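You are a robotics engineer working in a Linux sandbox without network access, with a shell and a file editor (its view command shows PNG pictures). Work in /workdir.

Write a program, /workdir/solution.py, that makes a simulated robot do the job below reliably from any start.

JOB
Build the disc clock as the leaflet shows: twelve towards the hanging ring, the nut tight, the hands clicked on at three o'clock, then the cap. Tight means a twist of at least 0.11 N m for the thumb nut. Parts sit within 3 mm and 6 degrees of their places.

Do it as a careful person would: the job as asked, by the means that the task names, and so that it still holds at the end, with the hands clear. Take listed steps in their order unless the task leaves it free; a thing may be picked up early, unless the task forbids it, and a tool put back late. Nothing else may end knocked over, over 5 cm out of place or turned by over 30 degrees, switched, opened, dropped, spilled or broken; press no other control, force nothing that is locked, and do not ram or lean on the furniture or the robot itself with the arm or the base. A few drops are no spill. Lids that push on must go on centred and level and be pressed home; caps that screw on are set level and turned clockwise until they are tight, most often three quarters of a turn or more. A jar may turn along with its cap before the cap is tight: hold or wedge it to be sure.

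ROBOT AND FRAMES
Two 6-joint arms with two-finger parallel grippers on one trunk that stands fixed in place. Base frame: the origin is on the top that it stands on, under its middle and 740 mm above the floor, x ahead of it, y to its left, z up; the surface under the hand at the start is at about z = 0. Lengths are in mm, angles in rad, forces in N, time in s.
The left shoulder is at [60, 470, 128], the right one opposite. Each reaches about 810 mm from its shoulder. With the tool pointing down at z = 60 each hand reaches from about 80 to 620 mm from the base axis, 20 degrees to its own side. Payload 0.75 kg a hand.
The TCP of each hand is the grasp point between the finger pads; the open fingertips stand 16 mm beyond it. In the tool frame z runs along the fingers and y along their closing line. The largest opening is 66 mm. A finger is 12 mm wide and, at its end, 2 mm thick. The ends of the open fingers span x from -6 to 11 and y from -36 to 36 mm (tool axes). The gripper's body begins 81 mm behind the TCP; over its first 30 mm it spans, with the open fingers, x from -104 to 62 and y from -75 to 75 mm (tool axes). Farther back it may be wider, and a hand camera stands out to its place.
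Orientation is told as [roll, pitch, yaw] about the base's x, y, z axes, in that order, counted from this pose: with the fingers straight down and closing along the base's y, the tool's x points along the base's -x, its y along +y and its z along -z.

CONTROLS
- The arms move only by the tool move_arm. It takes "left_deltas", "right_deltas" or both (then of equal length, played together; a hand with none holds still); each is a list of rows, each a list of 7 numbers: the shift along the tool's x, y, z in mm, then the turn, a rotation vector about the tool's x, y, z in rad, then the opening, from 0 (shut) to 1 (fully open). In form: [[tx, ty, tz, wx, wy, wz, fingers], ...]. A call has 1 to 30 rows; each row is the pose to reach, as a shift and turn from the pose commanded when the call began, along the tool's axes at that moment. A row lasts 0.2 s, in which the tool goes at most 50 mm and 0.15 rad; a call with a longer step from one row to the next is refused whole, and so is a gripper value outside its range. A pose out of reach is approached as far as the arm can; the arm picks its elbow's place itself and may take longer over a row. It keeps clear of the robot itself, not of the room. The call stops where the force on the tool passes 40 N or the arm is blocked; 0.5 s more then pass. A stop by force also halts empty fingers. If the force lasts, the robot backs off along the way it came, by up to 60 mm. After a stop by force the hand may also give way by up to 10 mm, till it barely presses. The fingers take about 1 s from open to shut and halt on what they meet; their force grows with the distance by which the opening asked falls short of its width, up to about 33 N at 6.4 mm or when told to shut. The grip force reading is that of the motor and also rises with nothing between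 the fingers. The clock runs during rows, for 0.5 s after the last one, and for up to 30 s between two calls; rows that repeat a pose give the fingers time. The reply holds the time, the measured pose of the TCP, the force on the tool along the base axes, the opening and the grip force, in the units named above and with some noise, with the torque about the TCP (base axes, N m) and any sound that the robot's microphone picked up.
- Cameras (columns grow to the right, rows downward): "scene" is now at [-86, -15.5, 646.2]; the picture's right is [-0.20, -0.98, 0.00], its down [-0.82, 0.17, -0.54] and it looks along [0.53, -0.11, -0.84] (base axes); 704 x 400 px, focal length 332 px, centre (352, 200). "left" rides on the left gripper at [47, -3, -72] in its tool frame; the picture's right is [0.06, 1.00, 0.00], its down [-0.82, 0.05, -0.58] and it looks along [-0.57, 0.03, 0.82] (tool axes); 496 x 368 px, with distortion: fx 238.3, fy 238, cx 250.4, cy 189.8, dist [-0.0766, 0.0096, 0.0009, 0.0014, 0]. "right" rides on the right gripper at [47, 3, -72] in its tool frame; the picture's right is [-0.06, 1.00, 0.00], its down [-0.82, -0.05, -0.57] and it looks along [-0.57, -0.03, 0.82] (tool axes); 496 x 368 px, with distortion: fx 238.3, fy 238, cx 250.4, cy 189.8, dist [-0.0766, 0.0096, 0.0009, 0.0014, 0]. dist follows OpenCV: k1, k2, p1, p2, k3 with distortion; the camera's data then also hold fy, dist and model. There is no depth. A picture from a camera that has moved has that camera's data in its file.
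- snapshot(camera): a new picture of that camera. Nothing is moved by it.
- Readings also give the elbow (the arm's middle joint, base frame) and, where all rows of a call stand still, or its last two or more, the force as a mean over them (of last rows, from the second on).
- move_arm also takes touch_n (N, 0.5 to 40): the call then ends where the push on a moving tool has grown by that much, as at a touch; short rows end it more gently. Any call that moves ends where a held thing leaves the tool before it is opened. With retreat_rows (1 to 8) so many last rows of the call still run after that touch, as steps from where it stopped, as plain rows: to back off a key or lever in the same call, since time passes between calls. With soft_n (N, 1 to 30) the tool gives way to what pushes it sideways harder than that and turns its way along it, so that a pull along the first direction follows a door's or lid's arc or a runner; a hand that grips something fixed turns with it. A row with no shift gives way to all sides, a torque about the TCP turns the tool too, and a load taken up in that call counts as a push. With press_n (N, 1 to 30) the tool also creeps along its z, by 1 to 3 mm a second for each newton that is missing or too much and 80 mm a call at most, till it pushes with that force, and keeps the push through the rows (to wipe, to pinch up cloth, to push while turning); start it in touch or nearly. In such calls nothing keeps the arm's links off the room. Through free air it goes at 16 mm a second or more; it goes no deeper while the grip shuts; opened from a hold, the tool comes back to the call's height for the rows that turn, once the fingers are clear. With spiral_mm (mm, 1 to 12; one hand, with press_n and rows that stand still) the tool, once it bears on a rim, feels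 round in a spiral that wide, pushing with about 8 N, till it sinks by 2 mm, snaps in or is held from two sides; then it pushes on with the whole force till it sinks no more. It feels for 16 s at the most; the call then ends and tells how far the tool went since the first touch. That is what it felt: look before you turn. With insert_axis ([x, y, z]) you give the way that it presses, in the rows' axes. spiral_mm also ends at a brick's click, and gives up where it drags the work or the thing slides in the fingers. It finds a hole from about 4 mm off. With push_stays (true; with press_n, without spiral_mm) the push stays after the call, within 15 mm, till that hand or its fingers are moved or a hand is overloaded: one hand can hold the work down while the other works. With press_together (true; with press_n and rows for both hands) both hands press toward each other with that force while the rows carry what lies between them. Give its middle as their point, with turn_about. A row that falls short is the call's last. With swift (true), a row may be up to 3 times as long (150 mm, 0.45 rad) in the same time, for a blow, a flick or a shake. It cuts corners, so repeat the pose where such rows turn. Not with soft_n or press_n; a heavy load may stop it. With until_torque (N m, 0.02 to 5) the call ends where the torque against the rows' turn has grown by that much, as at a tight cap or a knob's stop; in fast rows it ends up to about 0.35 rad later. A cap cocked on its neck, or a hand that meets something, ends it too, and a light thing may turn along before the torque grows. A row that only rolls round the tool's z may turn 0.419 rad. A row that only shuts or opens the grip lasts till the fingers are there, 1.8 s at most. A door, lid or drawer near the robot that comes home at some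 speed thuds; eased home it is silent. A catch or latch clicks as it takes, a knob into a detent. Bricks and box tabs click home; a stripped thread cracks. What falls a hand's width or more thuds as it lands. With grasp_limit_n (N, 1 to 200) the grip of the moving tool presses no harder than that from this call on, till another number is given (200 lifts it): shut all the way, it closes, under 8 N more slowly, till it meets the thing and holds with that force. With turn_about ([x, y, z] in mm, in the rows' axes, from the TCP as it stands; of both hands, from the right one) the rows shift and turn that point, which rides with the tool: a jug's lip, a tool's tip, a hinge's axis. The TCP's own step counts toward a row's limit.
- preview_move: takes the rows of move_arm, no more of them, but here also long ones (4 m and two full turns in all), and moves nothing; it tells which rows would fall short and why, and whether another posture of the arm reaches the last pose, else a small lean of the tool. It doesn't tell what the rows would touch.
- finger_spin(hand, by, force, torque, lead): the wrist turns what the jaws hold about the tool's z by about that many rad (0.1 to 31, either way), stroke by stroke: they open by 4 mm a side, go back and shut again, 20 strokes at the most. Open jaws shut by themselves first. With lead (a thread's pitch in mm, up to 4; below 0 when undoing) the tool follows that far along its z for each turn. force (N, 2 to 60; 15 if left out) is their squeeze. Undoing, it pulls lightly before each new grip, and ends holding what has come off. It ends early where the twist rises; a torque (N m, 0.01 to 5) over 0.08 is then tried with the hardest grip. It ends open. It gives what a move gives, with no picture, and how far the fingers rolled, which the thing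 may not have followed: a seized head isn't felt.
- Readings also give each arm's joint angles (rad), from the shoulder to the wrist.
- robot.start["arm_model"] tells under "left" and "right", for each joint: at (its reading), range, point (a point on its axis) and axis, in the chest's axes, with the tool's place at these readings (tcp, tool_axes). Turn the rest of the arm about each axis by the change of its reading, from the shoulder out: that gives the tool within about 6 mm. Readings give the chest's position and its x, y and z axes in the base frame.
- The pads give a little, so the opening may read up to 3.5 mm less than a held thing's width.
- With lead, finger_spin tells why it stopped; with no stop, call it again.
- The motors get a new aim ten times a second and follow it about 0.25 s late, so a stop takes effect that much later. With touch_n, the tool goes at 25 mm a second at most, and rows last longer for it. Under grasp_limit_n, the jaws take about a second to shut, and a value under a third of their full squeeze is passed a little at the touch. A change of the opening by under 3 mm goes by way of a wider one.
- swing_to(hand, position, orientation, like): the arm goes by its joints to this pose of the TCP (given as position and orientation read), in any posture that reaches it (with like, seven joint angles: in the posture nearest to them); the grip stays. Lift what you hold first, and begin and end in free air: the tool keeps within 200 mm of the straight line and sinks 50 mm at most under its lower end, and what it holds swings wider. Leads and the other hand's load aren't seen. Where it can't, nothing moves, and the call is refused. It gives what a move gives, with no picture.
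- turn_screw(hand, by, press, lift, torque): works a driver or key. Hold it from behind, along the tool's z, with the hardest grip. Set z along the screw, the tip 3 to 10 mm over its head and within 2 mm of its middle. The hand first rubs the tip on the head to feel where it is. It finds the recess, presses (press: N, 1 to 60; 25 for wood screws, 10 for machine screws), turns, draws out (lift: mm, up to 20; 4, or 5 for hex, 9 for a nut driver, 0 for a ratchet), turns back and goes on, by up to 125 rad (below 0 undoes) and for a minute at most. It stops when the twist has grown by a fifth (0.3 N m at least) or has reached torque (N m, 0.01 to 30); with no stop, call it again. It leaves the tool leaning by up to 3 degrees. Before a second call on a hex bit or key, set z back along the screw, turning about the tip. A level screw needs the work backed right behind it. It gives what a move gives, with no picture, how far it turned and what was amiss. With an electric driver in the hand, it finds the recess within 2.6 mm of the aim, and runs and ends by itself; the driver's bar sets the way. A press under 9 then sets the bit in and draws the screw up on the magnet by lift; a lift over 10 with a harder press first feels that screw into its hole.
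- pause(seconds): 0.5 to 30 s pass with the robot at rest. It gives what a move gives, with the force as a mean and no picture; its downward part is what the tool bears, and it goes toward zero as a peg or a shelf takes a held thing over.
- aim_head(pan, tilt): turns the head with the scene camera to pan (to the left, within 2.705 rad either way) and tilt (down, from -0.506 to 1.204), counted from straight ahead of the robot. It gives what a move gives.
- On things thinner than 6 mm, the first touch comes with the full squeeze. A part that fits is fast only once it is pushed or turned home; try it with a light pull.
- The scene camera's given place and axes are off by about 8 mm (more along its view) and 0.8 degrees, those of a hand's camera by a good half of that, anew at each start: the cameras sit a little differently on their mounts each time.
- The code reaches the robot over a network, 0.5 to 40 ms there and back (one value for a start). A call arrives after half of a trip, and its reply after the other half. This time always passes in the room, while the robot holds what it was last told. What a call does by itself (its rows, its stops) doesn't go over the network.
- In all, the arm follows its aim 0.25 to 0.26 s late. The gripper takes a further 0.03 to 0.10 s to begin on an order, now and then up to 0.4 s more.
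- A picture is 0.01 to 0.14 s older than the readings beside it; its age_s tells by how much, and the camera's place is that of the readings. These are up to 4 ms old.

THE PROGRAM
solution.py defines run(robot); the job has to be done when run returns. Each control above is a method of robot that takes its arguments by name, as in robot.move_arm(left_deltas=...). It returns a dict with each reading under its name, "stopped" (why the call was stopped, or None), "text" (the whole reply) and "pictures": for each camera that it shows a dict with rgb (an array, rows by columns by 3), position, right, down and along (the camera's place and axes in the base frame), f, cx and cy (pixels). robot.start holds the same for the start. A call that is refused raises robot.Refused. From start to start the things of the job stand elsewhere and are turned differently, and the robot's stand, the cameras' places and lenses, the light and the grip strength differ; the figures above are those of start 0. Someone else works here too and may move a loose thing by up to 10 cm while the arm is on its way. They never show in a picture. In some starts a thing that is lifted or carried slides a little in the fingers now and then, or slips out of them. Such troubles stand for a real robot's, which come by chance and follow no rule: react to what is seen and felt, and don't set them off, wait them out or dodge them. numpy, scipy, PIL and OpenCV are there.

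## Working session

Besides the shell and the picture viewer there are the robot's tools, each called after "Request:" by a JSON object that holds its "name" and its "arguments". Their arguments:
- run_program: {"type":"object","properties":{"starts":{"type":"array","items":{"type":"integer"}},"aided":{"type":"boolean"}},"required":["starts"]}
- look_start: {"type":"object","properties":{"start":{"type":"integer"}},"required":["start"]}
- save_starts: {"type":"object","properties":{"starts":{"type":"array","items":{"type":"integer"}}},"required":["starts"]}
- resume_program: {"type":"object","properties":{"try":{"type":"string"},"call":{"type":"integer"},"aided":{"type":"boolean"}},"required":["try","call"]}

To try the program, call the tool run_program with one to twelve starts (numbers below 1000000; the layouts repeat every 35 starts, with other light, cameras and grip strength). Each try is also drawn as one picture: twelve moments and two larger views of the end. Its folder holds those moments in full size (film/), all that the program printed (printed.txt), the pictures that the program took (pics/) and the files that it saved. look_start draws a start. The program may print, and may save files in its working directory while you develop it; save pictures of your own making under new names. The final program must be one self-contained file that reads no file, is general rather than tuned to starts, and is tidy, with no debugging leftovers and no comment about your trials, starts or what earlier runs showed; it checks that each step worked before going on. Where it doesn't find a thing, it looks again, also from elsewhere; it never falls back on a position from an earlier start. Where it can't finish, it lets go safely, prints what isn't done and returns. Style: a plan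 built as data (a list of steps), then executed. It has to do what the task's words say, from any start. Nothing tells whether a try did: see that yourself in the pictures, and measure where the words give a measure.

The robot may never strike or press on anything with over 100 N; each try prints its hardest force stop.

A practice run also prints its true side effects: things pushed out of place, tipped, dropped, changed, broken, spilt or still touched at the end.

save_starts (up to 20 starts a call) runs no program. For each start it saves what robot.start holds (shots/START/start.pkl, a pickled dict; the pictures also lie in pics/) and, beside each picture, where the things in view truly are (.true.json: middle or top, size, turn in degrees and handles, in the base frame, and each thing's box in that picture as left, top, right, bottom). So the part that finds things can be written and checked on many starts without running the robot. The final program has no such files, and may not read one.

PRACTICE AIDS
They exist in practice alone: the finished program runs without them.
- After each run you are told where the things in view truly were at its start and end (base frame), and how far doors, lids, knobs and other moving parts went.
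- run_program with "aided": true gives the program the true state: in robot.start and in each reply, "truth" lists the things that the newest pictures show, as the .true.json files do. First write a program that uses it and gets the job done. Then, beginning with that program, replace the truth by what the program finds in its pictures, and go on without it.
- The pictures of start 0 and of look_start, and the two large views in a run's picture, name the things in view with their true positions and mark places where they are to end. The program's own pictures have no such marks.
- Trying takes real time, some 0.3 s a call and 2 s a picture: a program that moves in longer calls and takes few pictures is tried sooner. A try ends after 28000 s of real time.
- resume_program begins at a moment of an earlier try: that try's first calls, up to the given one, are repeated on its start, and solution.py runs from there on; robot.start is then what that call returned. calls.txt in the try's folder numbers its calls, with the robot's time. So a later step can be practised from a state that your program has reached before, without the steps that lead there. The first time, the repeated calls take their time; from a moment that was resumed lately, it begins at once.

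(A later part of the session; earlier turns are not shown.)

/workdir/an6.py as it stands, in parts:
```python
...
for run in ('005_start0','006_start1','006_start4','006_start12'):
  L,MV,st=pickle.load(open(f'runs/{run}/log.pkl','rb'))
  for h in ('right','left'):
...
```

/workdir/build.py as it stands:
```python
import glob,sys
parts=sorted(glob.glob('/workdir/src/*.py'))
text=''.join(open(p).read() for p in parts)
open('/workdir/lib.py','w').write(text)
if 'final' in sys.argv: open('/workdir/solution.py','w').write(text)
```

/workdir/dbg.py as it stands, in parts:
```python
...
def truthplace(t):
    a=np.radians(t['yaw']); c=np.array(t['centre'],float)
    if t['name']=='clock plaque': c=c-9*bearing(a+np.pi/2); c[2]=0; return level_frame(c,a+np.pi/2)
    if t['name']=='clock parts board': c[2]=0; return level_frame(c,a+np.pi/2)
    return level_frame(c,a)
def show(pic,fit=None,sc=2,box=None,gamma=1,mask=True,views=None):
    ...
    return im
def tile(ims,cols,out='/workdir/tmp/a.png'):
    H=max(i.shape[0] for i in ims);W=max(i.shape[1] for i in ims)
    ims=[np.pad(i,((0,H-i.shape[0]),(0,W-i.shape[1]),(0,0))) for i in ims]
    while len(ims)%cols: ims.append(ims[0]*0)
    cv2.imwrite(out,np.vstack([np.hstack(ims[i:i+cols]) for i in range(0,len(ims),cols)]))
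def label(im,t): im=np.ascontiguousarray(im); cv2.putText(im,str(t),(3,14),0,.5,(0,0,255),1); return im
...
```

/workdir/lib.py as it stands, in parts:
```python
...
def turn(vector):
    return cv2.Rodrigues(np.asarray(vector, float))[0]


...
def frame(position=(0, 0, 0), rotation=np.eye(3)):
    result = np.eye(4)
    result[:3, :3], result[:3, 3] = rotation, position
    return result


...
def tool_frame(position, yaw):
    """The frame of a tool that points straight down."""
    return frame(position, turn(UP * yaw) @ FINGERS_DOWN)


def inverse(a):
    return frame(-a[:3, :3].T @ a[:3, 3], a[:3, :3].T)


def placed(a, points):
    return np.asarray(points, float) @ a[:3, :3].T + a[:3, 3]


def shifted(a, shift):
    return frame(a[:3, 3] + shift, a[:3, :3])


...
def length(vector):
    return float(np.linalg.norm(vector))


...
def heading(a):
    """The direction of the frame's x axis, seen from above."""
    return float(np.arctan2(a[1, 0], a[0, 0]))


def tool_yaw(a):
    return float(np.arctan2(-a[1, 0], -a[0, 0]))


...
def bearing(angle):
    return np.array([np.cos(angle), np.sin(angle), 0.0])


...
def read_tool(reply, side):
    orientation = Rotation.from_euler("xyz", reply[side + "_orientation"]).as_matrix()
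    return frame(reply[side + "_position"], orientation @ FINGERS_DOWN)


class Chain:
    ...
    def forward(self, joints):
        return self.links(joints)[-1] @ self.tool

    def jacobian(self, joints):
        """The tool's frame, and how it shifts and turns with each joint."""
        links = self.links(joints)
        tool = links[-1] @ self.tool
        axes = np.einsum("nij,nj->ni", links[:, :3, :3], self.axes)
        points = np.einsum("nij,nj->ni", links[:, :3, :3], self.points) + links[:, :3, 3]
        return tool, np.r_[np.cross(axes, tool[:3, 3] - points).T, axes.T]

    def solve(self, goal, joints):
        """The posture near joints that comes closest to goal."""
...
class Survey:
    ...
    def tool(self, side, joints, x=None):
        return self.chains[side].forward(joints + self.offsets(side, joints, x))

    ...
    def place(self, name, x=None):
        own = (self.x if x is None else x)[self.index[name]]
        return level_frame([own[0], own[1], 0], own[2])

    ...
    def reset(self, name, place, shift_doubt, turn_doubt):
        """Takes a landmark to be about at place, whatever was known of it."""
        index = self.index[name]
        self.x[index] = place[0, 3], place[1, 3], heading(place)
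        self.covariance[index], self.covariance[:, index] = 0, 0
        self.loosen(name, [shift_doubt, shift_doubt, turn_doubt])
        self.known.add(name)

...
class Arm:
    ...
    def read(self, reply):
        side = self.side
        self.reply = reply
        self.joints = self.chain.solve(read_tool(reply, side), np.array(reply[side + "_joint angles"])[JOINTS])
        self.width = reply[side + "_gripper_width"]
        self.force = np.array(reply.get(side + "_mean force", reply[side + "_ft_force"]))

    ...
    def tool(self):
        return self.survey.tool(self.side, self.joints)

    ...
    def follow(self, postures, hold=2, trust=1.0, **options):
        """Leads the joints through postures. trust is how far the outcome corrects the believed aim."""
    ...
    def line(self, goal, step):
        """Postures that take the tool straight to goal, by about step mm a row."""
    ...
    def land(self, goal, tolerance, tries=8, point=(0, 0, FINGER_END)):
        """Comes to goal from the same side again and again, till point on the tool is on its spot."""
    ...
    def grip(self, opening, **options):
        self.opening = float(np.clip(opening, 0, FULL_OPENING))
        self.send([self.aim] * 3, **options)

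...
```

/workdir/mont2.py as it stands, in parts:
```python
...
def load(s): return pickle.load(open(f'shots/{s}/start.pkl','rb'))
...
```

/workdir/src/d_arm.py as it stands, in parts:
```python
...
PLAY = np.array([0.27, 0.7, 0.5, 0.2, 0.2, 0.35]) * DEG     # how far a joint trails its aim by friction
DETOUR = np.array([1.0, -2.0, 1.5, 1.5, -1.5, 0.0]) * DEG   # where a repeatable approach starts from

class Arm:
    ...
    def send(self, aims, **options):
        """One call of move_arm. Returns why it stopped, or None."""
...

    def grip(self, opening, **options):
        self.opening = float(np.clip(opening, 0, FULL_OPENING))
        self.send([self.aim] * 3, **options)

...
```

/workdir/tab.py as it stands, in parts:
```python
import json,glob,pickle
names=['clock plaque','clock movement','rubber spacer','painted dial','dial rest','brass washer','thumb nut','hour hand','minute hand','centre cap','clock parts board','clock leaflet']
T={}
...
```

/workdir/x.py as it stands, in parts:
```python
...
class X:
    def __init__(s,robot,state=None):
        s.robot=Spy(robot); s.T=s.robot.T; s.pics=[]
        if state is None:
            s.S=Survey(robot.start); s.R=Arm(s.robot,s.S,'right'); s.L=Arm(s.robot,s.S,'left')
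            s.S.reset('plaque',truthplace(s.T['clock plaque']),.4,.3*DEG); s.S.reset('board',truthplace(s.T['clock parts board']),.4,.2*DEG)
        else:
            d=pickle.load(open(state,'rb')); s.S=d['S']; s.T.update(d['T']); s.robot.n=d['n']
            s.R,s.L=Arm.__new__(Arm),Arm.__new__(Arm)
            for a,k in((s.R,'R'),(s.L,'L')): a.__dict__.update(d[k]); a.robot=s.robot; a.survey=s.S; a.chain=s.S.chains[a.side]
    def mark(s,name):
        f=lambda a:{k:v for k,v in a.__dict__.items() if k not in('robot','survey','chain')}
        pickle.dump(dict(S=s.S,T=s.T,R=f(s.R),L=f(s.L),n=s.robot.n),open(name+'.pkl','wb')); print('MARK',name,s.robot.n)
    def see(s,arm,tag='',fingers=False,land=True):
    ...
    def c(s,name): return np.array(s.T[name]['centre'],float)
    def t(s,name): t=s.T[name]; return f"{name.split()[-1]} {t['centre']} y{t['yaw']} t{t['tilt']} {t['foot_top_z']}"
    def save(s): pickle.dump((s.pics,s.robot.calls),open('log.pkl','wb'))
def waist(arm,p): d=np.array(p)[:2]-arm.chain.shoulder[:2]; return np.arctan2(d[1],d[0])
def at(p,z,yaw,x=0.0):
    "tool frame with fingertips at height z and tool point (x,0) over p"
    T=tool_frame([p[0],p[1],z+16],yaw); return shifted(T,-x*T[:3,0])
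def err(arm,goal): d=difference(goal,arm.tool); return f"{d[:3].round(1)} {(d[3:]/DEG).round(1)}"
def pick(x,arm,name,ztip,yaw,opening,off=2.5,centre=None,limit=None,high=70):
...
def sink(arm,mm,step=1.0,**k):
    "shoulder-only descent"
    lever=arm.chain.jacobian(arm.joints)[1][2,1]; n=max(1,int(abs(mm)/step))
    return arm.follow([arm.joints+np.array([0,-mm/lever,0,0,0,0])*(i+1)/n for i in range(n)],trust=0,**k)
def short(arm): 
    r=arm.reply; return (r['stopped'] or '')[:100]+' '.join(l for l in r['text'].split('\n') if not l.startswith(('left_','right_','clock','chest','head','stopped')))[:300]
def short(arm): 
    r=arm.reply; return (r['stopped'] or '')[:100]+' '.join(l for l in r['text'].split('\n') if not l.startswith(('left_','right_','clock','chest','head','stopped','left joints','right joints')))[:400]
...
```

View /workdir/runs/014_start8/film.png

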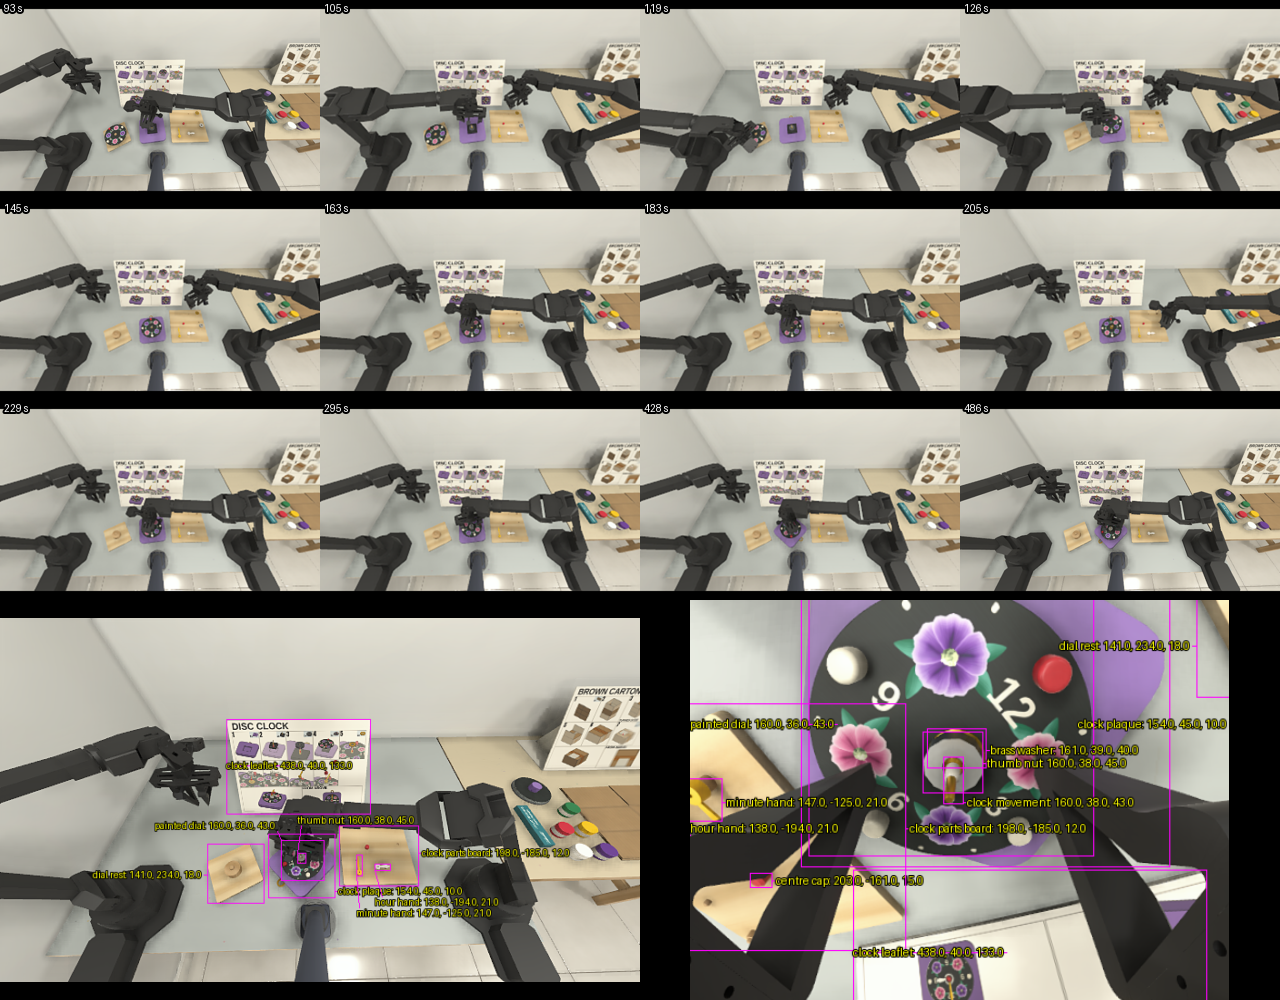

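```bash
cd /workdir && cat >> x.py <<'E'
def roll(x,arm,angle,step=.4,hold=2,**k):
    n=int(abs(angle)/step)+1; rows=[[0,0,0,0,0,angle*(i+1)/n,arm.opening/66] for i in range(n)]; rows+=rows[-1:]*hold
    arm.read(x.robot.move_arm(**{arm.side+'_deltas':rows},**k))
    if arm.reply['stopped']: arm.aim[5]=arm.joints[5]
    else: arm.aim=arm.aim+np.array([0,0,0,0,0,angle*np.sign(arm.chain.axes[0,2])])
E
cat > solution.py <<'E'
import sys; sys.path.insert(0,'/workdir')
from x import *
def run(robot):
    x=X(robot,'/workdir/runs/013_start8/f.pkl')
    try: work(x)
    finally: x.save()
def work(x):
    R,L,S=x.R,x.L,x.S
    p=S.place('plaque')[:3,3]
    def rep(t): print(t,short(R)[:50],R.tool[:3,3].round(1),R.width,R.force.round(1),R.reply['right_ft_torque'][2],'lag',round((R.aim-R.joints)[5]/DEG,2),x.t('thumb nut')[4:],x.T['painted dial']['yaw'],x.T['clock plaque']['yaw'],x.c('clock movement')[:2])
    roll(x,R,2.85-R.joints[5]); x.see(R,'spun',land=False); rep('first')
    for k in range(6):
        R.grip(34); roll(x,R,-2.85-R.joints[5]); x.see(R,'back'); 
        n=x.c('thumb nut'); g=at(S.place('plaque')[:3,3],x.T['thumb nut']['foot_top_z'][0]+2.5,tool_yaw(R.tool))
        R.go(shifted(g,UP*3),3,hold=0); R.go(g,1); x.see(R,'open',land=False); e=err(R,g)
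        R.grip(0); print(e); x.mark('s%d'%k)
        for j in range(2):
            roll(x,R,2.85,until_torque=.12); x.see(R,'spun',land=False); rep(k)
            if R.reply['stopped']: x.mark('t'); return
E
```

```text
(no output)
```

Request:
{"name": "resume_program", "arguments": {"try": "013_start8", "call": 174, "aided": true}}

```text
start 8: the program ran to its end; ended at 320 s after 68 calls; force stops 0; side effects: none; picture: runs/015_start8/film.png
truly, at the start (base frame, mm): clock plaque middle [181.0, 34.0, 10.0], turned -84.0 degrees; rubber spacer middle [367.0, -266.0, 5.0], turned 79.0 degrees; painted dial middle [139.0, 235.0, 35.0], turned -38.0 degrees; brass washer middle [273.0, -260.0, 18.0], turned -90.0 degrees; clock movement middle [281.0, -113.0, 40.0], turned -108.0 degrees; thumb nut middle [188.0, -267.0, 14.0], turned 28.0 degrees; hour hand middle [138.0, -194.0, 21.0], turned -90.0 degrees; minute hand middle [147.0, -125.0, 21.0], turned -90.0 degrees; centre cap middle [203.0, -161.0, 15.0], turned -122.0 degrees; clock leaflet middle [438.0, 40.0, 133.0], turned -90.0 degrees; clock parts board middle [198.0, -185.0, 12.0], turned -90.0 degrees; dial rest middle [139.0, 235.0, 18.0], turned -63.0 degrees
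truly, at the end (base frame, mm): clock plaque middle [135.0, 30.0, 10.0], turned 154.0 degrees; painted dial middle [141.0, 36.0, 43.0], turned 167.0 degrees; brass washer middle [139.0, 38.0, 40.0], turned -165.0 degrees; clock movement middle [139.0, 38.0, 43.0], turned 155.0 degrees; thumb nut middle [139.0, 38.0, 46.0], turned 82.0 degrees; hour hand middle [138.0, -194.0, 21.0], turned -90.0 degrees; minute hand middle [147.0, -125.0, 21.0], turned -90.0 degrees; dial rest middle [138.0, 238.0, 18.0], turned -65.0 degrees; clock parts board middle [198.0, -185.0, 12.0], turned -90.0 degrees; clock leaflet middle [438.0, 40.0, 133.0], turned -90.0 degrees
first  [172.4  32.8  64.6] 22.9 [-0.4  0.6  5.8] 0.08 lag -0.01 [172.0, 32.0, 52.0] y-112.0 t0 [47.0, 56.0] -84.0 -84.0 [172.  32.]
[-0.4  1.1 -0.3] [ 0.5  0.1 -0. ]
MARK s0 183
0  [170.6  31.9  65.3] 22.9 [0.6 2.  0.1] 0.05 lag -0.22 [170.0, 32.0, 51.0] y85.0 t0 [47.0, 56.0] -89.0 -88.0 [170.  32.]
0  [169.5  31.7  64.9] 22.6 [ 0.5  1.8 -0.3] 0.08 lag -0.16 [169.0, 31.0, 51.0] y-77.0 t0 [46.0, 55.0] -158.0 -158.0 [169.  31.]
missing ['plaque'] back
[0.4 0.9 1.2] [-0.1 -0.1  0. ]
MARK s1 194
1  [173.4  33.6  65. ] 22.2 [-0.4 -0.5  1. ] 0.05 lag 0.06 [174.0, 36.0, 50.0] y120.0 t0 [46.0, 55.0] -161.0 -161.0 [174.  36.]
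1  [173.5  33.6  64.5] 22.2 [-0.1 -2.3  0.3] 0.08 lag -0.14 [173.0, 29.0, 50.0] y-43.0 t0 [45.0, 54.0] -171.0 -171.0 [173.  29.]
missing ['plaque'] back
[-1.6  2.7  4.4] [ 0.5 -0.1 -0.1]
MARK s2 205
2  [168.1  36.7  67.6] 22.2 [-1.4 -3.5 -0. ] 0.03 lag -0.1 [168.0, 39.0, 49.0] y154.0 t0 [45.0, 54.0] -175.0 -174.0 [168.  39.]
2  [168.4  37.5  67.2] 22.2 [ 0.  -1.5  1.1] 0.07 lag -0.2 [168.0, 34.0, 49.0] y-9.0 t0 [44.0, 53.0] 180.0 180.0 [168.  34.]
missing ['plaque'] back
[-1.6 -1.9  0.4] [-0.7  0.2 -0.1]
MARK s3 216
3  [169.3  29.2  61. ] 22.6 [ 0.   0.8 -0.1] 0.03 lag -0.06 [168.0, 26.0, 48.0] y-173.0 t0 [44.0, 53.0] 172.0 172.0 [168.  26.]
3  [171.8  28.8  60.3] 22.6 [-0.   2.6 -0. ] 0.07 lag -0.3 [171.0, 30.0, 48.0] y23.0 t0 [43.0, 52.0] 164.0 165.0 [171.  30.]
missing ['plaque'] back
[0.9 2.5 1.8] [ 0.6 -0.3 -0.1]
MARK s4 227
4  [168.2  36.3  62.5] 20.0 [-1.8 -3.4  1.2] 0.04 lag -0.01 [169.0, 43.0, 47.0] y-129.0 t0 [42.0, 51.0] 160.0 161.0 [169.  43.]
4  [170.1  37.4  62.1] 19.2 [-0.4 -2.3  0. ] 0.07 lag 0.29 [170.0, 28.0, 46.0] y69.0 t0 [42.0, 51.0] 151.0 151.0 [170.  28.]
missing ['plaque'] back
[ 0.8 -0.4  2.1] [ 0.1 -0.2 -0.2]
MARK s5 238
5  [169.3  29.9  58.3] 0.0 [-0.4 -3.2 -0.4] 0.04 lag 0.31 [139.0, 38.0, 46.0] y82.0 t0 [42.0, 51.0] 167.0 154.0 [139.  38.]
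5  [169.1  30.3  56.6] 0.0 [ 0.  -0.9  0.1] 0.05 lag 0.39 [139.0, 38.0, 46.0] y82.0 t0 [42.0, 51.0] 167.0 154.0 [139.  38.]
```

```bash
cd /workdir
cat > k1.py <<'E'
from x import *
import glob
rows=[]
for run,st in (('010_start8','010_start8/b'),('010_start20','010_start20/b'),('011_start8','011_start8/b'),('013_start8','013_start8/b'),('012_start8','012_start8/b')):
    S=pickle.load(open(f'runs/{st}.pkl','rb'))['S']; pics,calls=pickle.load(open(f'runs/{run}/log.pkl','rb')); prev=None
    for k,a,r in calls:
        if k!='move_arm': continue
        for side in('left','right'):
            if side+'_deltas' in a and prev and not r['stopped'] and side+'_mean force' in r and side+'_mean force' in prev:
                ch=S.chains[side]; J=lambda r:ch.solve(read_tool(r,side),np.array(r[side+'_joint angles'])[JOINTS])
                q0,q1=J(prev),J(r); row=a[side+'_deltas'][-1]
                if length(row[:3])>25 or length(row[3:6])>.1: continue
                sag=Arm.sag(type('A',(),{'chain':ch}),q0)
                a0=q0+sag; a1=ch.solve(ch.forward(a0)@frame(row[:3],turn(row[3:6])),a0)
                def tau(r,q):
                    Jm=ch.jacobian(q)[1].copy(); Jm[:3]/=1000
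                    return -Jm.T@np.r_[r[side+'_ft_force'],r[side+'_ft_torque']]
                rows.append(np.r_[(a1-a0)-(q1-q0),tau(r,q1)-tau(prev,q0),tau(r,q1)])
        prev=r
A=np.array(rows); print(A.shape)
import matplotlib; matplotlib.use('Agg'); import matplotlib.pyplot as P
f,ax=P.subplots(2,3,figsize=(12,7))
for j in range(6):
    ax.flat[j].plot(A[:,j]/DEG,A[:,6+j],'.'); k=(A[:,j]@A[:,6+j])/(A[:,j]@A[:,j]); print(j,k,np.std(A[:,6+j]-k*A[:,j]),np.percentile(A[:,12+j],[5,25,50,75,95]))
P.savefig('tmp/a.png',dpi=80)
E
python3 k1.py
```

```text
(93, 18)Traceback (most recent call last):
  File "/workdir/k1.py", line 21, in <module>
    import matplotlib; matplotlib.use('Agg'); import matplotlib.pyplot as P
    ^^^^^^^^^^^^^^^^^
ModuleNotFoundError: No module named 'matplotlib'
```

```bash
cd /workdir && python3 - <<'E'
t=open('k1.py').read()
t=t[:t.index('import matplotlib')]+'''for j in range(6):
    k=(A[:,j]@A[:,6+j])/(A[:,j]@A[:,j]); print(j,'K',round(k,1),'resid',np.std(A[:,6+j]-k*A[:,j]).round(3),'sd',np.std(A[:,6+j]).round(3),np.std(A[:,j]/DEG).round(2),np.percentile(A[:,12+j],[5,25,50,75,95]))
'''
open('k1.py','w').write(t)
E
python3 k1.py; python3 - <<'E'
from x import *
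S=pickle.load(open('runs/013_start8/b.pkl','rb'))['S']; pics,calls=pickle.load(open('runs/013_start8/log.pkl','rb'))
ch=S.chains['right']; n=0
for k,a,r in calls:
    if k=='move_arm' and 'right_deltas' in a and 'right_mean force' in r:
        q=np.array(r['right_joint angles'])[JOINTS]; Jm=ch.jacobian(q)[1].copy(); Jm[:3]/=1000
        n+=1
        if n>14: print(len(a['right_deltas']),np.array(a['right_deltas'][-1][:3]).round(0),r['right_ft_force'],r['right_mean force'],r['right_ft_torque'],-Jm.T@np.r_[r['right_mean force'],r['right_ft_torque']])
E
```

```text
(93, 18)
0 K 21.3 resid 0.33 sd 0.342 0.24 [-0.76 -0.26 -0.08  0.1   0.29]
1 K -11.0 resid 1.004 sd 1.006 0.31 [-0.82 -0.39  0.16  0.56  2.49]
2 K 76.0 resid 0.893 sd 1.064 0.44 [-1.51 -1.2   0.11  0.54  1.76]
3 K 5.8 resid 0.154 sd 0.155 0.2 [-0.41 -0.12 -0.04  0.05  0.11]
4 K -14.1 resid 0.541 sd 0.546 0.3 [-1.02 -0.85 -0.11  0.08  0.25]
5 K 3.9 resid 0.035 sd 0.041 0.32 [-0.05 -0.03 -0.01  0.01  0.04]
10 [-0.  0.  0.] [-1.2, -3.7, 0.3] [-0.89, -4.26, -0.63] [0.04, 0.01, -0.02] [ 0.05 -0.46 -1.23 -0.03 -0.83 -0.02]
10 [-0.  0.  0.] [-1.6, -4.8, 0.1] [-1.3, -4.31, -0.63] [0.06, 0.04, -0.03] [-0.14 -0.46 -1.26 -0.14 -0.85 -0.03]
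10 [-0.  0. -0.] [-1.2, -4.6, -0.6] [-1.07, -4.65, -0.71] [0.01, 0.0, -0.01] [-0.02 -0.55 -1.38 -0.03 -0.94 -0.01]
10 [ 0. -0.  0.] [-0.7, -2.1, 0.0] [-1.04, -3.91, -0.44] [-0.03, 0.02, -0.04] [-0.04 -0.42 -1.17 -0.07 -0.84 -0.04]
6 [ 3.  6. 13.] [0.4, 0.7, 1.2] [0.21, -0.1, 1.21] [-0.03, -0.03, 0.02] [ 0.1   0.6   0.32  0.09 -0.03  0.02]
4 [-1.  1.  4.] [0.6, 0.9, 0.8] [0.37, -0.19, 1.26] [-0.06, 0.0, -0.01] [ 0.22  0.59  0.29  0.1  -0.08 -0.01]
6 [ 0.  1. 10.] [0.8, 0.0, 1.0] [0.59, -0.06, 1.14] [-0.04, -0.01, 0.06] [ 0.25  0.56  0.31  0.15 -0.02  0.06]
5 [ 1. -5.  8.] [-1.4, 0.1, 6.4] [0.01, 0.25, 5.67] [-0.12, 0.05, 0.0] [-0.02  2.85  1.6  -0.   -0.07  0.  ]
3 [0. 0. 0.] [-0.3, -1.8, -0.9] [-0.25, -1.4, -0.17] [0.0, -0.04, -0.01] [ 0.04 -0.18 -0.43  0.04 -0.28 -0.01]
8 [  1.  -3. -73.] [-0.8, 0.0, -1.4] [-0.45, 0.39, -1.57] [0.02, 0.04, -0.03] [-0.24 -0.8  -0.39 -0.16  0.07 -0.03]
13 [294. -83.  36.] [1.5, 2.2, -0.1] [0.71, 2.14, -0.32] [-0.03, 0.0, -0.03] [-0.1   0.    0.66 -0.08  0.41 -0.03]
3 [0. 0. 0.] [1.0, 2.6, 0.2] [0.97, 2.31, 0.09] [-0.06, 0.01, -0.03] [-0.07  0.08  0.84 -0.05  0.44 -0.03]
6 [ 2.  1. 44.] [1.3, 0.0, 0.5] [0.07, 0.26, 0.61] [-0.01, 0.03, -0.02] [ 0.    0.15  0.22 -0.04  0.03 -0.02]
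5 [-0.  1. 15.] [0.8, -0.2, 1.0] [0.14, 0.09, 1.1] [-0.01, 0.01, 0.0] [0.02 0.27 0.29 0.01 0.02 0.  ]
3 [0. 0. 0.] [0.5, -0.8, 1.7] [0.21, -0.1, 1.61] [0.05, 0.0, -0.02] [ 0.08  0.43  0.4   0.    0.05 -0.02]
7 [ -6.  -0. -29.] [-0.1, -1.0, -1.6] [-0.11, 0.1, -1.51] [0.03, -0.01, 0.05] [-0.09 -0.33 -0.32 -0.    0.03  0.05]
7 [ -2.  -1. -66.] [-1.5, -0.2, -2.2] [-0.5, 0.33, -1.59] [0.02, -0.01, 0.02] [-0.17 -0.36 -0.41 -0.11  0.03  0.02]
13 [-244.  177.    5.] [-1.5, -4.7, -1.2] [-0.86, -3.57, -0.56] [0.0, -0.01, -0.02] [-0.01 -0.35 -1.01 -0.01 -0.73 -0.02]
4 [ 3.  5. 16.] [1.2, 3.0, 1.3] [0.48, 1.63, 0.52] [0.01, 0.01, 0.02] [0.05 0.33 0.58 0.02 0.35 0.02]
10 [-3. -5.  2.] [-0.2, -4.0, -1.0] [-0.95, -4.39, -0.62] [0.02, 0.03, -0.04] [ 0.03 -0.46 -1.28 -0.05 -0.89 -0.04]
10 [ 0. -3.  2.] [-2.1, -4.1, -1.7] [-1.18, -4.57, -0.56] [0.07, 0.01, -0.04] [-0.05 -0.39 -1.27 -0.08 -0.88 -0.04]
10 [ 0.  0. -0.] [-1.4, -4.4, -0.9] [-1.08, -4.44, -0.58] [0.04, 0.01, 0.04] [-0.1  -0.43 -1.27 -0.05 -0.87  0.04]
10 [ 0. -0. -0.] [-2.3, -4.6, -0.4] [-1.47, -4.42, -0.35] [0.06, 0.0, -0.05] [-0.2  -0.29 -1.2  -0.13 -0.87 -0.05]
10 [-0. -0.  0.] [-0.9, -4.0, -0.3] [-0.88, -3.72, -1.02] [0.01, 0.02, -0.03] [-0.   -0.66 -1.24 -0.05 -0.76 -0.03]
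5 [ 3.  5. 12.] [-0.4, 0.0, 1.4] [0.4, 0.71, 0.94] [-0.03, -0.07, -0.06] [ 0.18  0.51  0.46  0.12  0.14 -0.06]
4 [-1.  1. -1.] [0.6, 3.2, -0.3] [0.91, 3.59, 0.17] [-0.04, -0.01, -0.01] [ 0.07  0.25  0.98  0.05  0.7  -0.01]
4 [ 0. -5. 14.] [-0.9, -1.0, 1.7] [-0.37, -0.97, 1.39] [-0.08, 0.04, -0.02] [-0.06  0.57  0.05 -0.05 -0.29 -0.02]
4 [1. 1. 7.] [-0.4, -3.1, 7.8] [-0.64, -2.76, 7.41] [-0.11, 0.0, 0.02] [-0.04  3.57  1.31  0.05 -0.66  0.02]
```

```bash
cd /workdir
python3 - <<'E'
p='src/d_arm.py'; t=open(p).read()
t=t.replace("DETOUR =","STIFFNESS = np.array([43, 265, 227, 10, 37, 10.4]) * 1e3      # N mm per rad\nDETOUR =")
t=t.replace("    def grip(self","""    def push(self, force, rows=3, **options):
        \"\"\"Sets the aims so that the tool, where it stands, exerts this force. No force lets the arm rest.\"\"\"
        give = self.chain.jacobian(self.joints)[1][:3].T @ np.asarray(force, float) / STIFFNESS
        aim = self.joints + self.sag(self.joints) + give + np.clip(4 * give, -PLAY, PLAY)
        return self.send([self.aim + (aim - self.aim) * min(1, (k + 1) / rows) for k in range(rows + 3)], **options)

    def grip(self""")
open(p,'w').write(t)
E
python3 build.py
cat > solution.py <<'E'
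import sys; sys.path.insert(0,'/workdir')
from x import *
def run(robot):
    x=X(robot,'/workdir/runs/013_start8/f.pkl')
    try: work(x)
    finally: x.save()
def work(x):
    R,L,S=x.R,x.L,x.S
    p=S.place('plaque')[:3,3]
    def rep(t): print(t,short(R)[:50],R.tool[:3,3].round(1),R.width,R.force.round(1),R.reply['right_ft_torque'][2],x.T['thumb nut']['yaw'],x.T['thumb nut']['foot_top_z'][0],x.T['painted dial']['yaw'],x.T['clock plaque']['yaw'],x.c('clock movement')[:2])
    roll(x,R,2.35-R.joints[5]); x.see(R,'spun',land=False); rep('first')
    for k in range(10):
        R.push([0,0,0]); R.grip(34); roll(x,R,-1.5*np.pi); x.see(R,'back',land=False)
        dz=R.tool[2,3]-16-(x.T['thumb nut']['foot_top_z'][0]+3)
        if abs(dz)>1: sink(R,dz); R.push([0,0,0])
        R.grip(0); a=R.tool[:3,3].round(1); R.push([0,0,-7]); print('  ',round(dz,1),a,R.force.round(1)); x.mark('s%d'%k) if k>5 else 0
        roll(x,R,1.5*np.pi,step=.25,until_torque=.1); x.see(R,'spun',land=False); rep(k)
        if R.reply['stopped']: x.mark('t'); break
    for k in range(6):
        if R.joints[5]>2.7: break
        R.push([0,0,-10]); roll(x,R,.1,step=.05); x.see(R,'spun',land=False); rep('more')
    x.mark('u')
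E
```

```text
(no output)
```

Request:
{"name": "resume_program", "arguments": {"try": "013_start8", "call": 174, "aided": true}}

```text
start 8: the program ran to its end; ended at 289 s after 40 calls; force stops 0; side effects: ck washer is still touched; ck nut is still touched; picture: runs/016_start8/film.png
truly, at the start (base frame, mm): clock plaque middle [181.0, 34.0, 10.0], turned -84.0 degrees; rubber spacer middle [367.0, -266.0, 5.0], turned 79.0 degrees; painted dial middle [139.0, 235.0, 35.0], turned -38.0 degrees; brass washer middle [273.0, -260.0, 18.0], turned -90.0 degrees; clock movement middle [281.0, -113.0, 40.0], turned -108.0 degrees; thumb nut middle [188.0, -267.0, 14.0], turned 28.0 degrees; hour hand middle [138.0, -194.0, 21.0], turned -90.0 degrees; minute hand middle [147.0, -125.0, 21.0], turned -90.0 degrees; centre cap middle [203.0, -161.0, 15.0], turned -122.0 degrees; clock leaflet middle [438.0, 40.0, 133.0], turned -90.0 degrees; clock parts board middle [198.0, -185.0, 12.0], turned -90.0 degrees; dial rest middle [139.0, 235.0, 18.0], turned -63.0 degrees
truly, at the end (base frame, mm): clock plaque middle [180.0, 33.0, 10.0], turned -84.0 degrees; painted dial middle [171.0, 33.0, 42.0], turned -70.0 degrees; brass washer middle [171.0, 33.0, 39.0], turned -70.0 degrees; clock movement middle [171.0, 33.0, 43.0], turned -85.0 degrees; thumb nut middle [171.0, 33.0, 50.0], turned 101.0 degrees; hour hand middle [138.0, -194.0, 21.0], turned -90.0 degrees; minute hand middle [147.0, -125.0, 21.0], turned -90.0 degrees; centre cap middle [203.0, -161.0, 15.0], turned -122.0 degrees; dial rest middle [141.0, 234.0, 18.0], turned -63.0 degrees; clock parts board middle [198.0, -185.0, 12.0], turned -90.0 degrees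; clock leaflet middle [438.0, 40.0, 133.0], turned -90.0 degrees
first heard: pop [172.7  33.4  64.3] 22.9 [-0.5 -0.7  3.4] 0.08 -84.0 47.0 -85.0 -84.0 [172.  33.]
   -3.6 [173.5  34.6  63.7] [ 1.4  4.7 11.7]
0  [170.6  34.4  58.5] 22.2 [0.6 2.8 8.2] 0.04 17.0 46.0 -85.0 -84.0 [171.  32.]
   -8.5 [172.3  35.   60.1] [ 1.   0.2 10.6]
1 stopped in row 20 (right hand): the torque grew by [170.1  34.3  55.9] 22.6 [-0.6  0.6  1.7] -0.05 129.0 45.0 -57.0 -84.0 [171.  32.]
MARK t 196
more  [170.1  34.3  55.8] 22.6 [ 1.1 -1.   3.3] 0.05 124.0 45.0 -58.0 -84.0 [171.  32.]
more  [170.2  34.3  55.8] 22.6 [ 0.1 -1.6  4.7] 0.03 119.0 45.0 -60.0 -84.0 [171.  32.]
more  [170.4  34.4  55.8] 22.6 [0.2 0.4 6.3] 0.07 114.0 45.0 -61.0 -84.0 [171.  32.]
more  [170.4  34.5  55.8] 22.6 [ 0.4 -2.   5. ] 0.16 110.0 45.0 -63.0 -84.0 [171.  32.]
more  [170.5  34.6  55.8] 22.6 [0.9 0.2 6.8] 0.14 105.0 45.0 -66.0 -84.0 [171.  33.]
more  [170.5  34.6  55.8] 22.6 [ 0.8 -0.   6.7] 0.14 101.0 45.0 -70.0 -84.0 [171.  33.]
MARK u 214
```

```bash
cd /workdir
cat > solution.py <<'E'
import sys; sys.path.insert(0,'/workdir')
from x import *
def run(robot):
    x=X(robot,'/workdir/runs/013_start8/e.pkl')
    try: work(x)
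    finally: x.save()
def work(x):
    R,L,S=x.R,x.L,x.S
    def rep(t): print(t,short(R)[:40],R.tool[:3,3].round(1),R.width,R.force.round(1),'T',R.reply['right_ft_torque'][2],'lag',round((R.aim-R.joints)[5]/DEG,2),x.T['thumb nut']['yaw'],x.T['thumb nut']['foot_top_z'][0],x.T['painted dial']['yaw'],x.T['clock plaque']['yaw'],*x.c('clock movement')[:2])
    g=tool_frame([171.8,33.2,73],tool_yaw(R.tool)); R.follow(R.line(g,3)); R.follow(R.line(shifted(g,-UP*7),1.5),trust=0); R.push([0,0,-5]); x.see(R,'on',land=False); rep('on')
    roll(x,R,2.35-R.joints[5]); x.see(R,'spun',land=False); rep('first')
    for k in range(10):
        R.push([0,0,0]); R.grip(34); roll(x,R,-1.5*np.pi)
        dz=R.tool[2,3]-16-(x.T['thumb nut']['foot_top_z'][0]+3.5)
        if abs(dz)>.7: sink(R,dz); R.push([0,0,0])
        R.grip(0); a=R.tool[:3,3].round(1); R.push([0,0,-4]); print('  ',round(dz,1),a,R.force.round(1)); x.mark('s%d'%k) if k>5 else 0
        roll(x,R,1.5*np.pi,step=.25,until_torque=.1); x.see(R,'spun',land=False); rep(k)
        if R.reply['stopped']: x.mark('t'); break
E
```

```text
(no output)
```

Request:
{"name": "resume_program", "arguments": {"try": "013_start8", "call": 166, "aided": true}}

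```text
start 8: the program ran to its end; ended at 333 s after 57 calls; force stops 0; side effects: ck nut is still touched; picture: runs/017_start8/film.png
truly, at the start (base frame, mm): clock plaque middle [181.0, 34.0, 10.0], turned -84.0 degrees; rubber spacer middle [367.0, -266.0, 5.0], turned 79.0 degrees; painted dial middle [139.0, 235.0, 35.0], turned -38.0 degrees; brass washer middle [273.0, -260.0, 18.0], turned -90.0 degrees; clock movement middle [281.0, -113.0, 40.0], turned -108.0 degrees; thumb nut middle [188.0, -267.0, 14.0], turned 28.0 degrees; hour hand middle [138.0, -194.0, 21.0], turned -90.0 degrees; minute hand middle [147.0, -125.0, 21.0], turned -90.0 degrees; centre cap middle [203.0, -161.0, 15.0], turned -122.0 degrees; clock leaflet middle [438.0, 40.0, 133.0], turned -90.0 degrees; clock parts board middle [198.0, -185.0, 12.0], turned -90.0 degrees; dial rest middle [139.0, 235.0, 18.0], turned -63.0 degrees
truly, at the end (base frame, mm): clock plaque middle [175.0, 34.0, 10.0], turned -80.0 degrees; painted dial middle [167.0, 35.0, 43.0], turned -81.0 degrees; brass washer middle [166.0, 33.0, 40.0], turned -55.0 degrees; clock movement middle [166.0, 32.0, 43.0], turned -80.0 degrees; thumb nut middle [166.0, 32.0, 45.0], turned -37.0 degrees; hour hand middle [138.0, -194.0, 21.0], turned -90.0 degrees; minute hand middle [147.0, -125.0, 21.0], turned -90.0 degrees; dial rest middle [141.0, 234.0, 18.0], turned -63.0 degrees; clock parts board middle [198.0, -185.0, 12.0], turned -90.0 degrees; clock leaflet middle [438.0, 40.0, 133.0], turned -90.0 degrees
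on  [171.7  32.1  65.4] 22.9 [0.9 1.6 6.6] T 0.07 lag -0.1 47.0 47.0 -84.0 -84.0 171.0 31.0
first  [171.9  32.4  65. ] 22.9 [0.8 2.2 8.9] T 0.02 lag 0.24 -86.0 47.0 -84.0 -84.0 171.0 31.0
   -0.6 [171.9  32.5  66.5] [ 0.1 -2.5  5.5]
0  [170.8  31.9  65.1] 22.9 [0.6 0.5 5.4] T 0.03 lag -0.11 4.0 46.0 -84.0 -84.0 171.0 30.0
   -0.5 [170.9  32.   65. ] [1.6 3.8 8.3]
1  [170.9  31.2  63.5] 22.9 [ 0.1 -0.5  3. ] T 0.04 lag -0.2 94.0 45.0 -84.0 -84.0 170.0 30.0
   0.6 [171.2  31.8  65.2] [1.4 1.8 8. ]
2  [169.3  32.   63.3] 22.9 [0.4 1.1 4.6] T 0.04 lag -0.08 -174.0 44.0 -84.0 -83.0 169.0 29.0
   1.1 [169.8  32.4  64.5] [ 0.3 -1.2  6.4]
3  [168.1  32.2  62.1] 22.6 [ 0.3 -1.2  4.2] T 0.06 lag -0.05 -76.0 43.0 -83.0 -83.0 168.0 30.0
   0.4 [168.9  32.5  62.8] [ 0.1 -0.5  7.4]
4  [167.5  32.3  60.6] 22.6 [ 0.4 -0.1  3.3] T 0.06 lag -0.26 15.0 42.0 -83.0 -83.0 167.0 30.0
   -0.4 [167.8  32.4  61.1] [ 0.2 -0.8  6. ]
5  [167.4  32.3  59.4] 22.6 [ 0.3 -0.7  4.9] T 0.05 lag -0.2 104.0 41.0 -83.0 -83.0 167.0 31.0
   0.4 [167.7  32.8  61.3] [0.3 0.  7. ]
MARK s6 221
6 stopped in row 12 (right hand): the torq [166.   30.8  59.7] 22.6 [-0.1 -0.8 -0.3] T -0.07 lag 0.0 -37.0 41.0 -81.0 -80.0 166.0 32.0
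MARK t 223
```

```bash
cd /workdir
cat > solution.py <<'E'
import sys; sys.path.insert(0,'/workdir')
from x import *
def run(robot):
    x=X(robot,'/workdir/runs/017_start8/t.pkl')
    try: work(x)
    finally: x.save()
def work(x):
    R,L,S=x.R,x.L,x.S
    def rep(t): print(t,short(R)[:40],R.tool[2,3].round(1),R.width,R.force[2].round(1),'T',R.reply['right_ft_torque'][2],'lag',round((R.aim-R.joints)[5]/DEG,2),'J5',round(R.joints[5]/DEG,1),x.T['thumb nut']['yaw'],x.T['painted dial']['yaw'],x.T['clock plaque']['yaw'])
    R.push([0,0,-9]); rep('p')
    for k in range(24):
        roll(x,R,3*DEG,step=.03); 
        if k%2: x.see(R,'spun',land=False)
        rep(k)
        if k==5: x.mark('a')
        if k==12: R.push([0,0,-16])
E
```

```text
(no output)
```

Request:
{"name": "resume_program", "arguments": {"try": "017_start8", "call": 223, "aided": true}}

```text
start 8: the program ran to its end; ended at 369 s after 38 calls; force stops 0; side effects: ck nut is still touched; picture: runs/018_start8/film.png
truly, at the start (base frame, mm): clock plaque middle [181.0, 34.0, 10.0], turned -84.0 degrees; rubber spacer middle [367.0, -266.0, 5.0], turned 79.0 degrees; painted dial middle [139.0, 235.0, 35.0], turned -38.0 degrees; brass washer middle [273.0, -260.0, 18.0], turned -90.0 degrees; clock movement middle [281.0, -113.0, 40.0], turned -108.0 degrees; thumb nut middle [188.0, -267.0, 14.0], turned 28.0 degrees; hour hand middle [138.0, -194.0, 21.0], turned -90.0 degrees; minute hand middle [147.0, -125.0, 21.0], turned -90.0 degrees; centre cap middle [203.0, -161.0, 15.0], turned -122.0 degrees; clock leaflet middle [438.0, 40.0, 133.0], turned -90.0 degrees; clock parts board middle [198.0, -185.0, 12.0], turned -90.0 degrees; dial rest middle [139.0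, 235.0, 18.0], turned -63.0 degrees
truly, at the end (base frame, mm): clock plaque middle [178.0, 32.0, 10.0], turned -86.0 degrees; painted dial middle [170.0, 33.0, 43.0], turned -96.0 degrees; clock movement middle [169.0, 31.0, 43.0], turned -86.0 degrees; thumb nut middle [169.0, 31.0, 45.0], turned -58.0 degrees; hour hand middle [138.0, -194.0, 21.0], turned -90.0 degrees; minute hand middle [147.0, -125.0, 21.0], turned -90.0 degrees; centre cap middle [203.0, -161.0, 15.0], turned -122.0 degrees; dial rest middle [141.0, 234.0, 18.0], turned -63.0 degrees; clock parts board middle [198.0, -185.0, 12.0], turned -90.0 degrees; clock leaflet middle [438.0, 40.0, 133.0], turned -90.0 degrees
p  59.5 22.2 8.8 T -0.07 lag 0.69 J5 13.1 -37.0 -81.0 -80.0
0  59.2 22.6 7.3 T 0.1 lag 1.39 J5 15.4 -37.0 -81.0 -80.0
1  59.2 22.2 4.6 T 0.14 lag 1.28 J5 18.5 -38.0 -82.0 -80.0
2  59.1 22.2 6.3 T 0.05 lag 0.91 J5 21.9 -38.0 -82.0 -80.0
3  59.1 21.8 2.5 T 0.13 lag 1.56 J5 24.2 -39.0 -83.0 -80.0
4  59.3 21.5 4.3 T 0.08 lag 1.49 J5 27.3 -39.0 -83.0 -80.0
5  59.2 21.5 3.7 T 0.1 lag 1.52 J5 30.2 -39.0 -83.0 -80.0
MARK a 233
6  59.2 21.1 6.1 T 0.12 lag 1.5 J5 33.3 -39.0 -83.0 -80.0
7  59.2 21.1 10.2 T 0.1 lag 1.41 J5 36.4 -40.0 -84.0 -80.0
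8  59.2 20.7 5.2 T 0.11 lag 1.1 J5 39.7 -40.0 -84.0 -80.0
9  59.2 20.7 3.9 T 0.12 lag 1.51 J5 42.3 -42.0 -85.0 -81.0
10  59.2 20.4 4.0 T 0.16 lag 1.08 J5 45.7 -42.0 -85.0 -81.0
11  59.3 20.4 4.5 T 0.16 lag 1.26 J5 48.5 -48.0 -90.0 -84.0
12  59.0 20.4 3.8 T 0.16 lag 1.43 J5 51.3 -48.0 -90.0 -84.0
13  59.0 20.4 14.1 T 0.21 lag 1.8 J5 52.5 -53.0 -94.0 -86.0
14  58.9 20.4 13.5 T 0.23 lag 1.71 J5 55.6 -53.0 -94.0 -86.0
15  59.1 19.6 10.9 T 0.1 lag 1.19 J5 59.2 -57.0 -96.0 -86.0
16  59.0 18.9 12.5 T 0.06 lag 1.18 J5 62.2 -57.0 -96.0 -86.0
17  59.0 18.5 10.0 T 0.12 lag 1.27 J5 65.1 -57.0 -96.0 -86.0
18  58.9 17.8 11.4 T 0.08 lag 1.18 J5 68.2 -57.0 -96.0 -86.0
19  58.9 17.4 9.6 T 0.17 lag 1.76 J5 70.6 -57.0 -96.0 -86.0
20  59.1 17.0 11.1 T 0.26 lag 1.92 J5 73.4 -57.0 -96.0 -86.0
21  58.6 12.2 11.8 T 0.04 lag 1.51 J5 76.8 -58.0 -97.0 -87.0
22  58.8 10.4 10.6 T 0.09 lag 1.38 J5 80.0 -58.0 -97.0 -87.0
23 stopped in row 4 (right hand): the held  56.5 0.0 8.9 T -0.03 lag 0.0 J5 83.2 -58.0 -96.0 -86.0
```

```bash
cd /workdir
python3 - <<'E'
from x import *
import glob
for f in sorted(glob.glob('runs/01*/log.pkl')):
    pics,calls=pickle.load(open(f,'rb'))
    print(f[5:16],[(i,k,[l for l in r['text'].split('\n') if 'heard' in l][0]) for i,(k,a,r) in enumerate(calls) if 'heard' in r['text']])
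pics,calls=pickle.load(open('runs/018_start8/log.pkl','rb'))
p2,_=pickle.load(open('runs/017_start8/log.pkl','rb'))
p3,_=pickle.load(open('runs/016_start8/log.pkl','rb'))
tile([label(show(p,None,2.5,(180,80,330,230),gamma=.7,mask=False),i) for i,p in enumerate([p2[0],p2[4],p2[-1],pics[1],pics[4],pics[6],pics[9],p3[-1]])],4)
E
```

```text
010_start20 []
010_start3/ []
010_start8/ []
011_start8/ [(27, 'move_arm', 'heard: snap')]
012_start8/ [(67, 'move_arm', 'heard: snap')]
013_start8/ []
014_start8/ []
015_start8/ []
016_start8/ [(0, 'move_arm', 'heard: pop'), (20, 'move_arm', 'heard: snap')]
017_start8/ []
018_start8/ []
```

View /workdir/tmp/a.png

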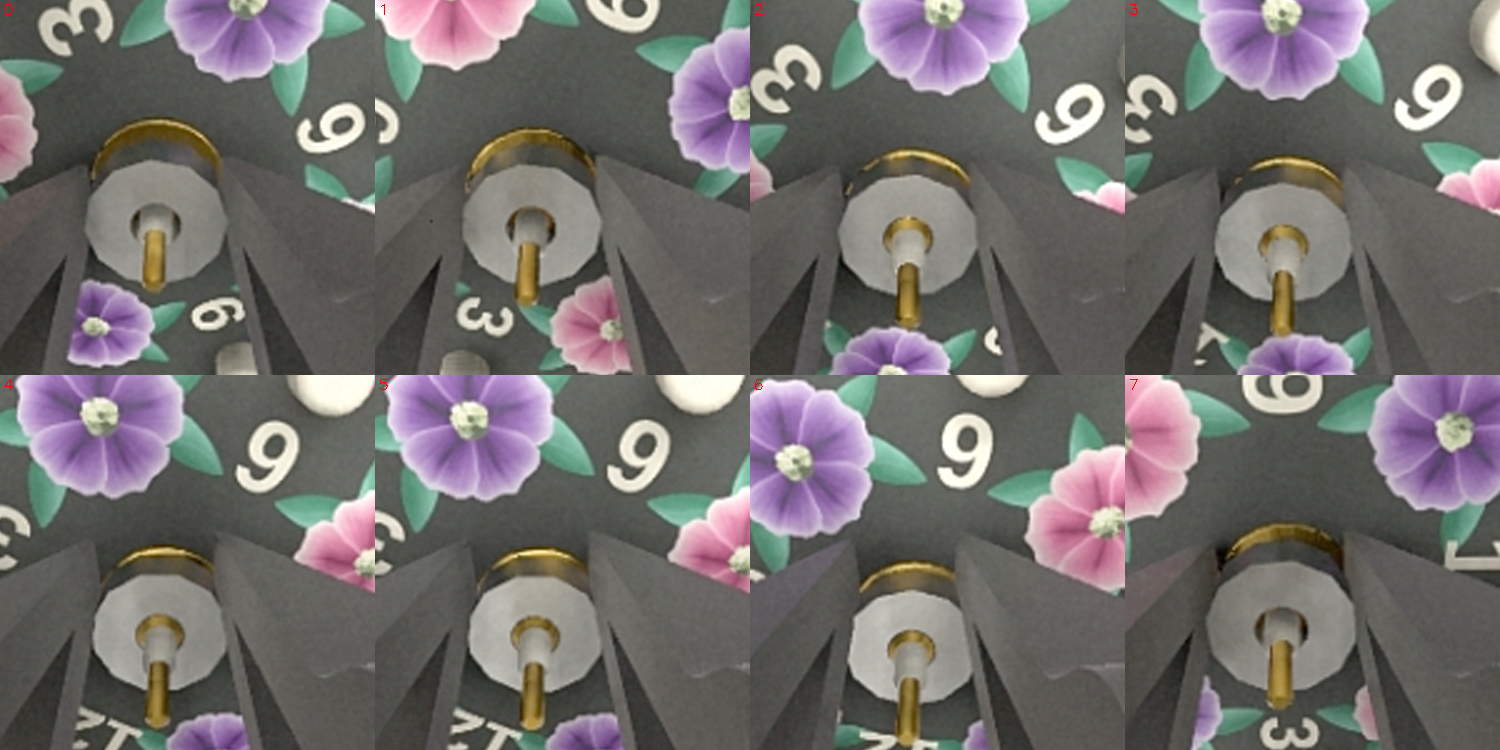

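```bash
cd /workdir
cat >> x.py <<'E'
def hub(x,name):
    a=np.radians(x.T[name]['yaw']); c=x.c(name)
    return c-14.5*bearing(a) if name[0]=='h' else c-23.5*bearing(a+np.pi/2) if name[0]=='m' else c
E
cat > solution.py <<'E'
import sys; sys.path.insert(0,'/workdir')
from x import *
def run(robot):
    x=X(robot,'/workdir/runs/017_start8/t.pkl')
    try: work(x)
    finally: x.save()
def work(x):
    R,L,S=x.R,x.L,x.S
    R.grip(36); p=x.c('clock movement'); w=waist(R,p); R.go(at(p,95,w),10)
    x.see(R,'',land=False); S.reset('plaque',truthplace(x.T['clock plaque']),1,1*DEG); x.see(R,'nut done'); p=S.place('plaque')[:3,3]; print(p)
    x.mark('n')
    name='hour hand'; yaw=np.radians(x.T[name]['yaw'])+np.pi
    held=pick(x,R,name,19.5,yaw,30,centre=lambda:hub(x,name))
    w=heading(S.place('plaque'))-np.pi/2+np.pi
    R.go(at(p,100,w,held[0])); x.see(R,'over spindle'); held=placed(inverse(R.tool),hub(x,name)); print(held)
    p=S.place('plaque')[:3,3]
    g=at(p,73+4.5,w,held[0]-.7); R.go(shifted(g,UP*6),8); print('land',R.land(g,.5)); x.see(R,'landed'); print(x.t(name),hub(x,name),x.t('clock movement'))
    x.mark('a')
    for k in range(7):
        g=shifted(g,-UP*4); st=R.follow(R.line(g,2),trust=0); x.see(R,'down',land=False); print(err(R,g),R.force,x.t(name),short(R))
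    x.mark('b')
E
```

```text
(no output)
```

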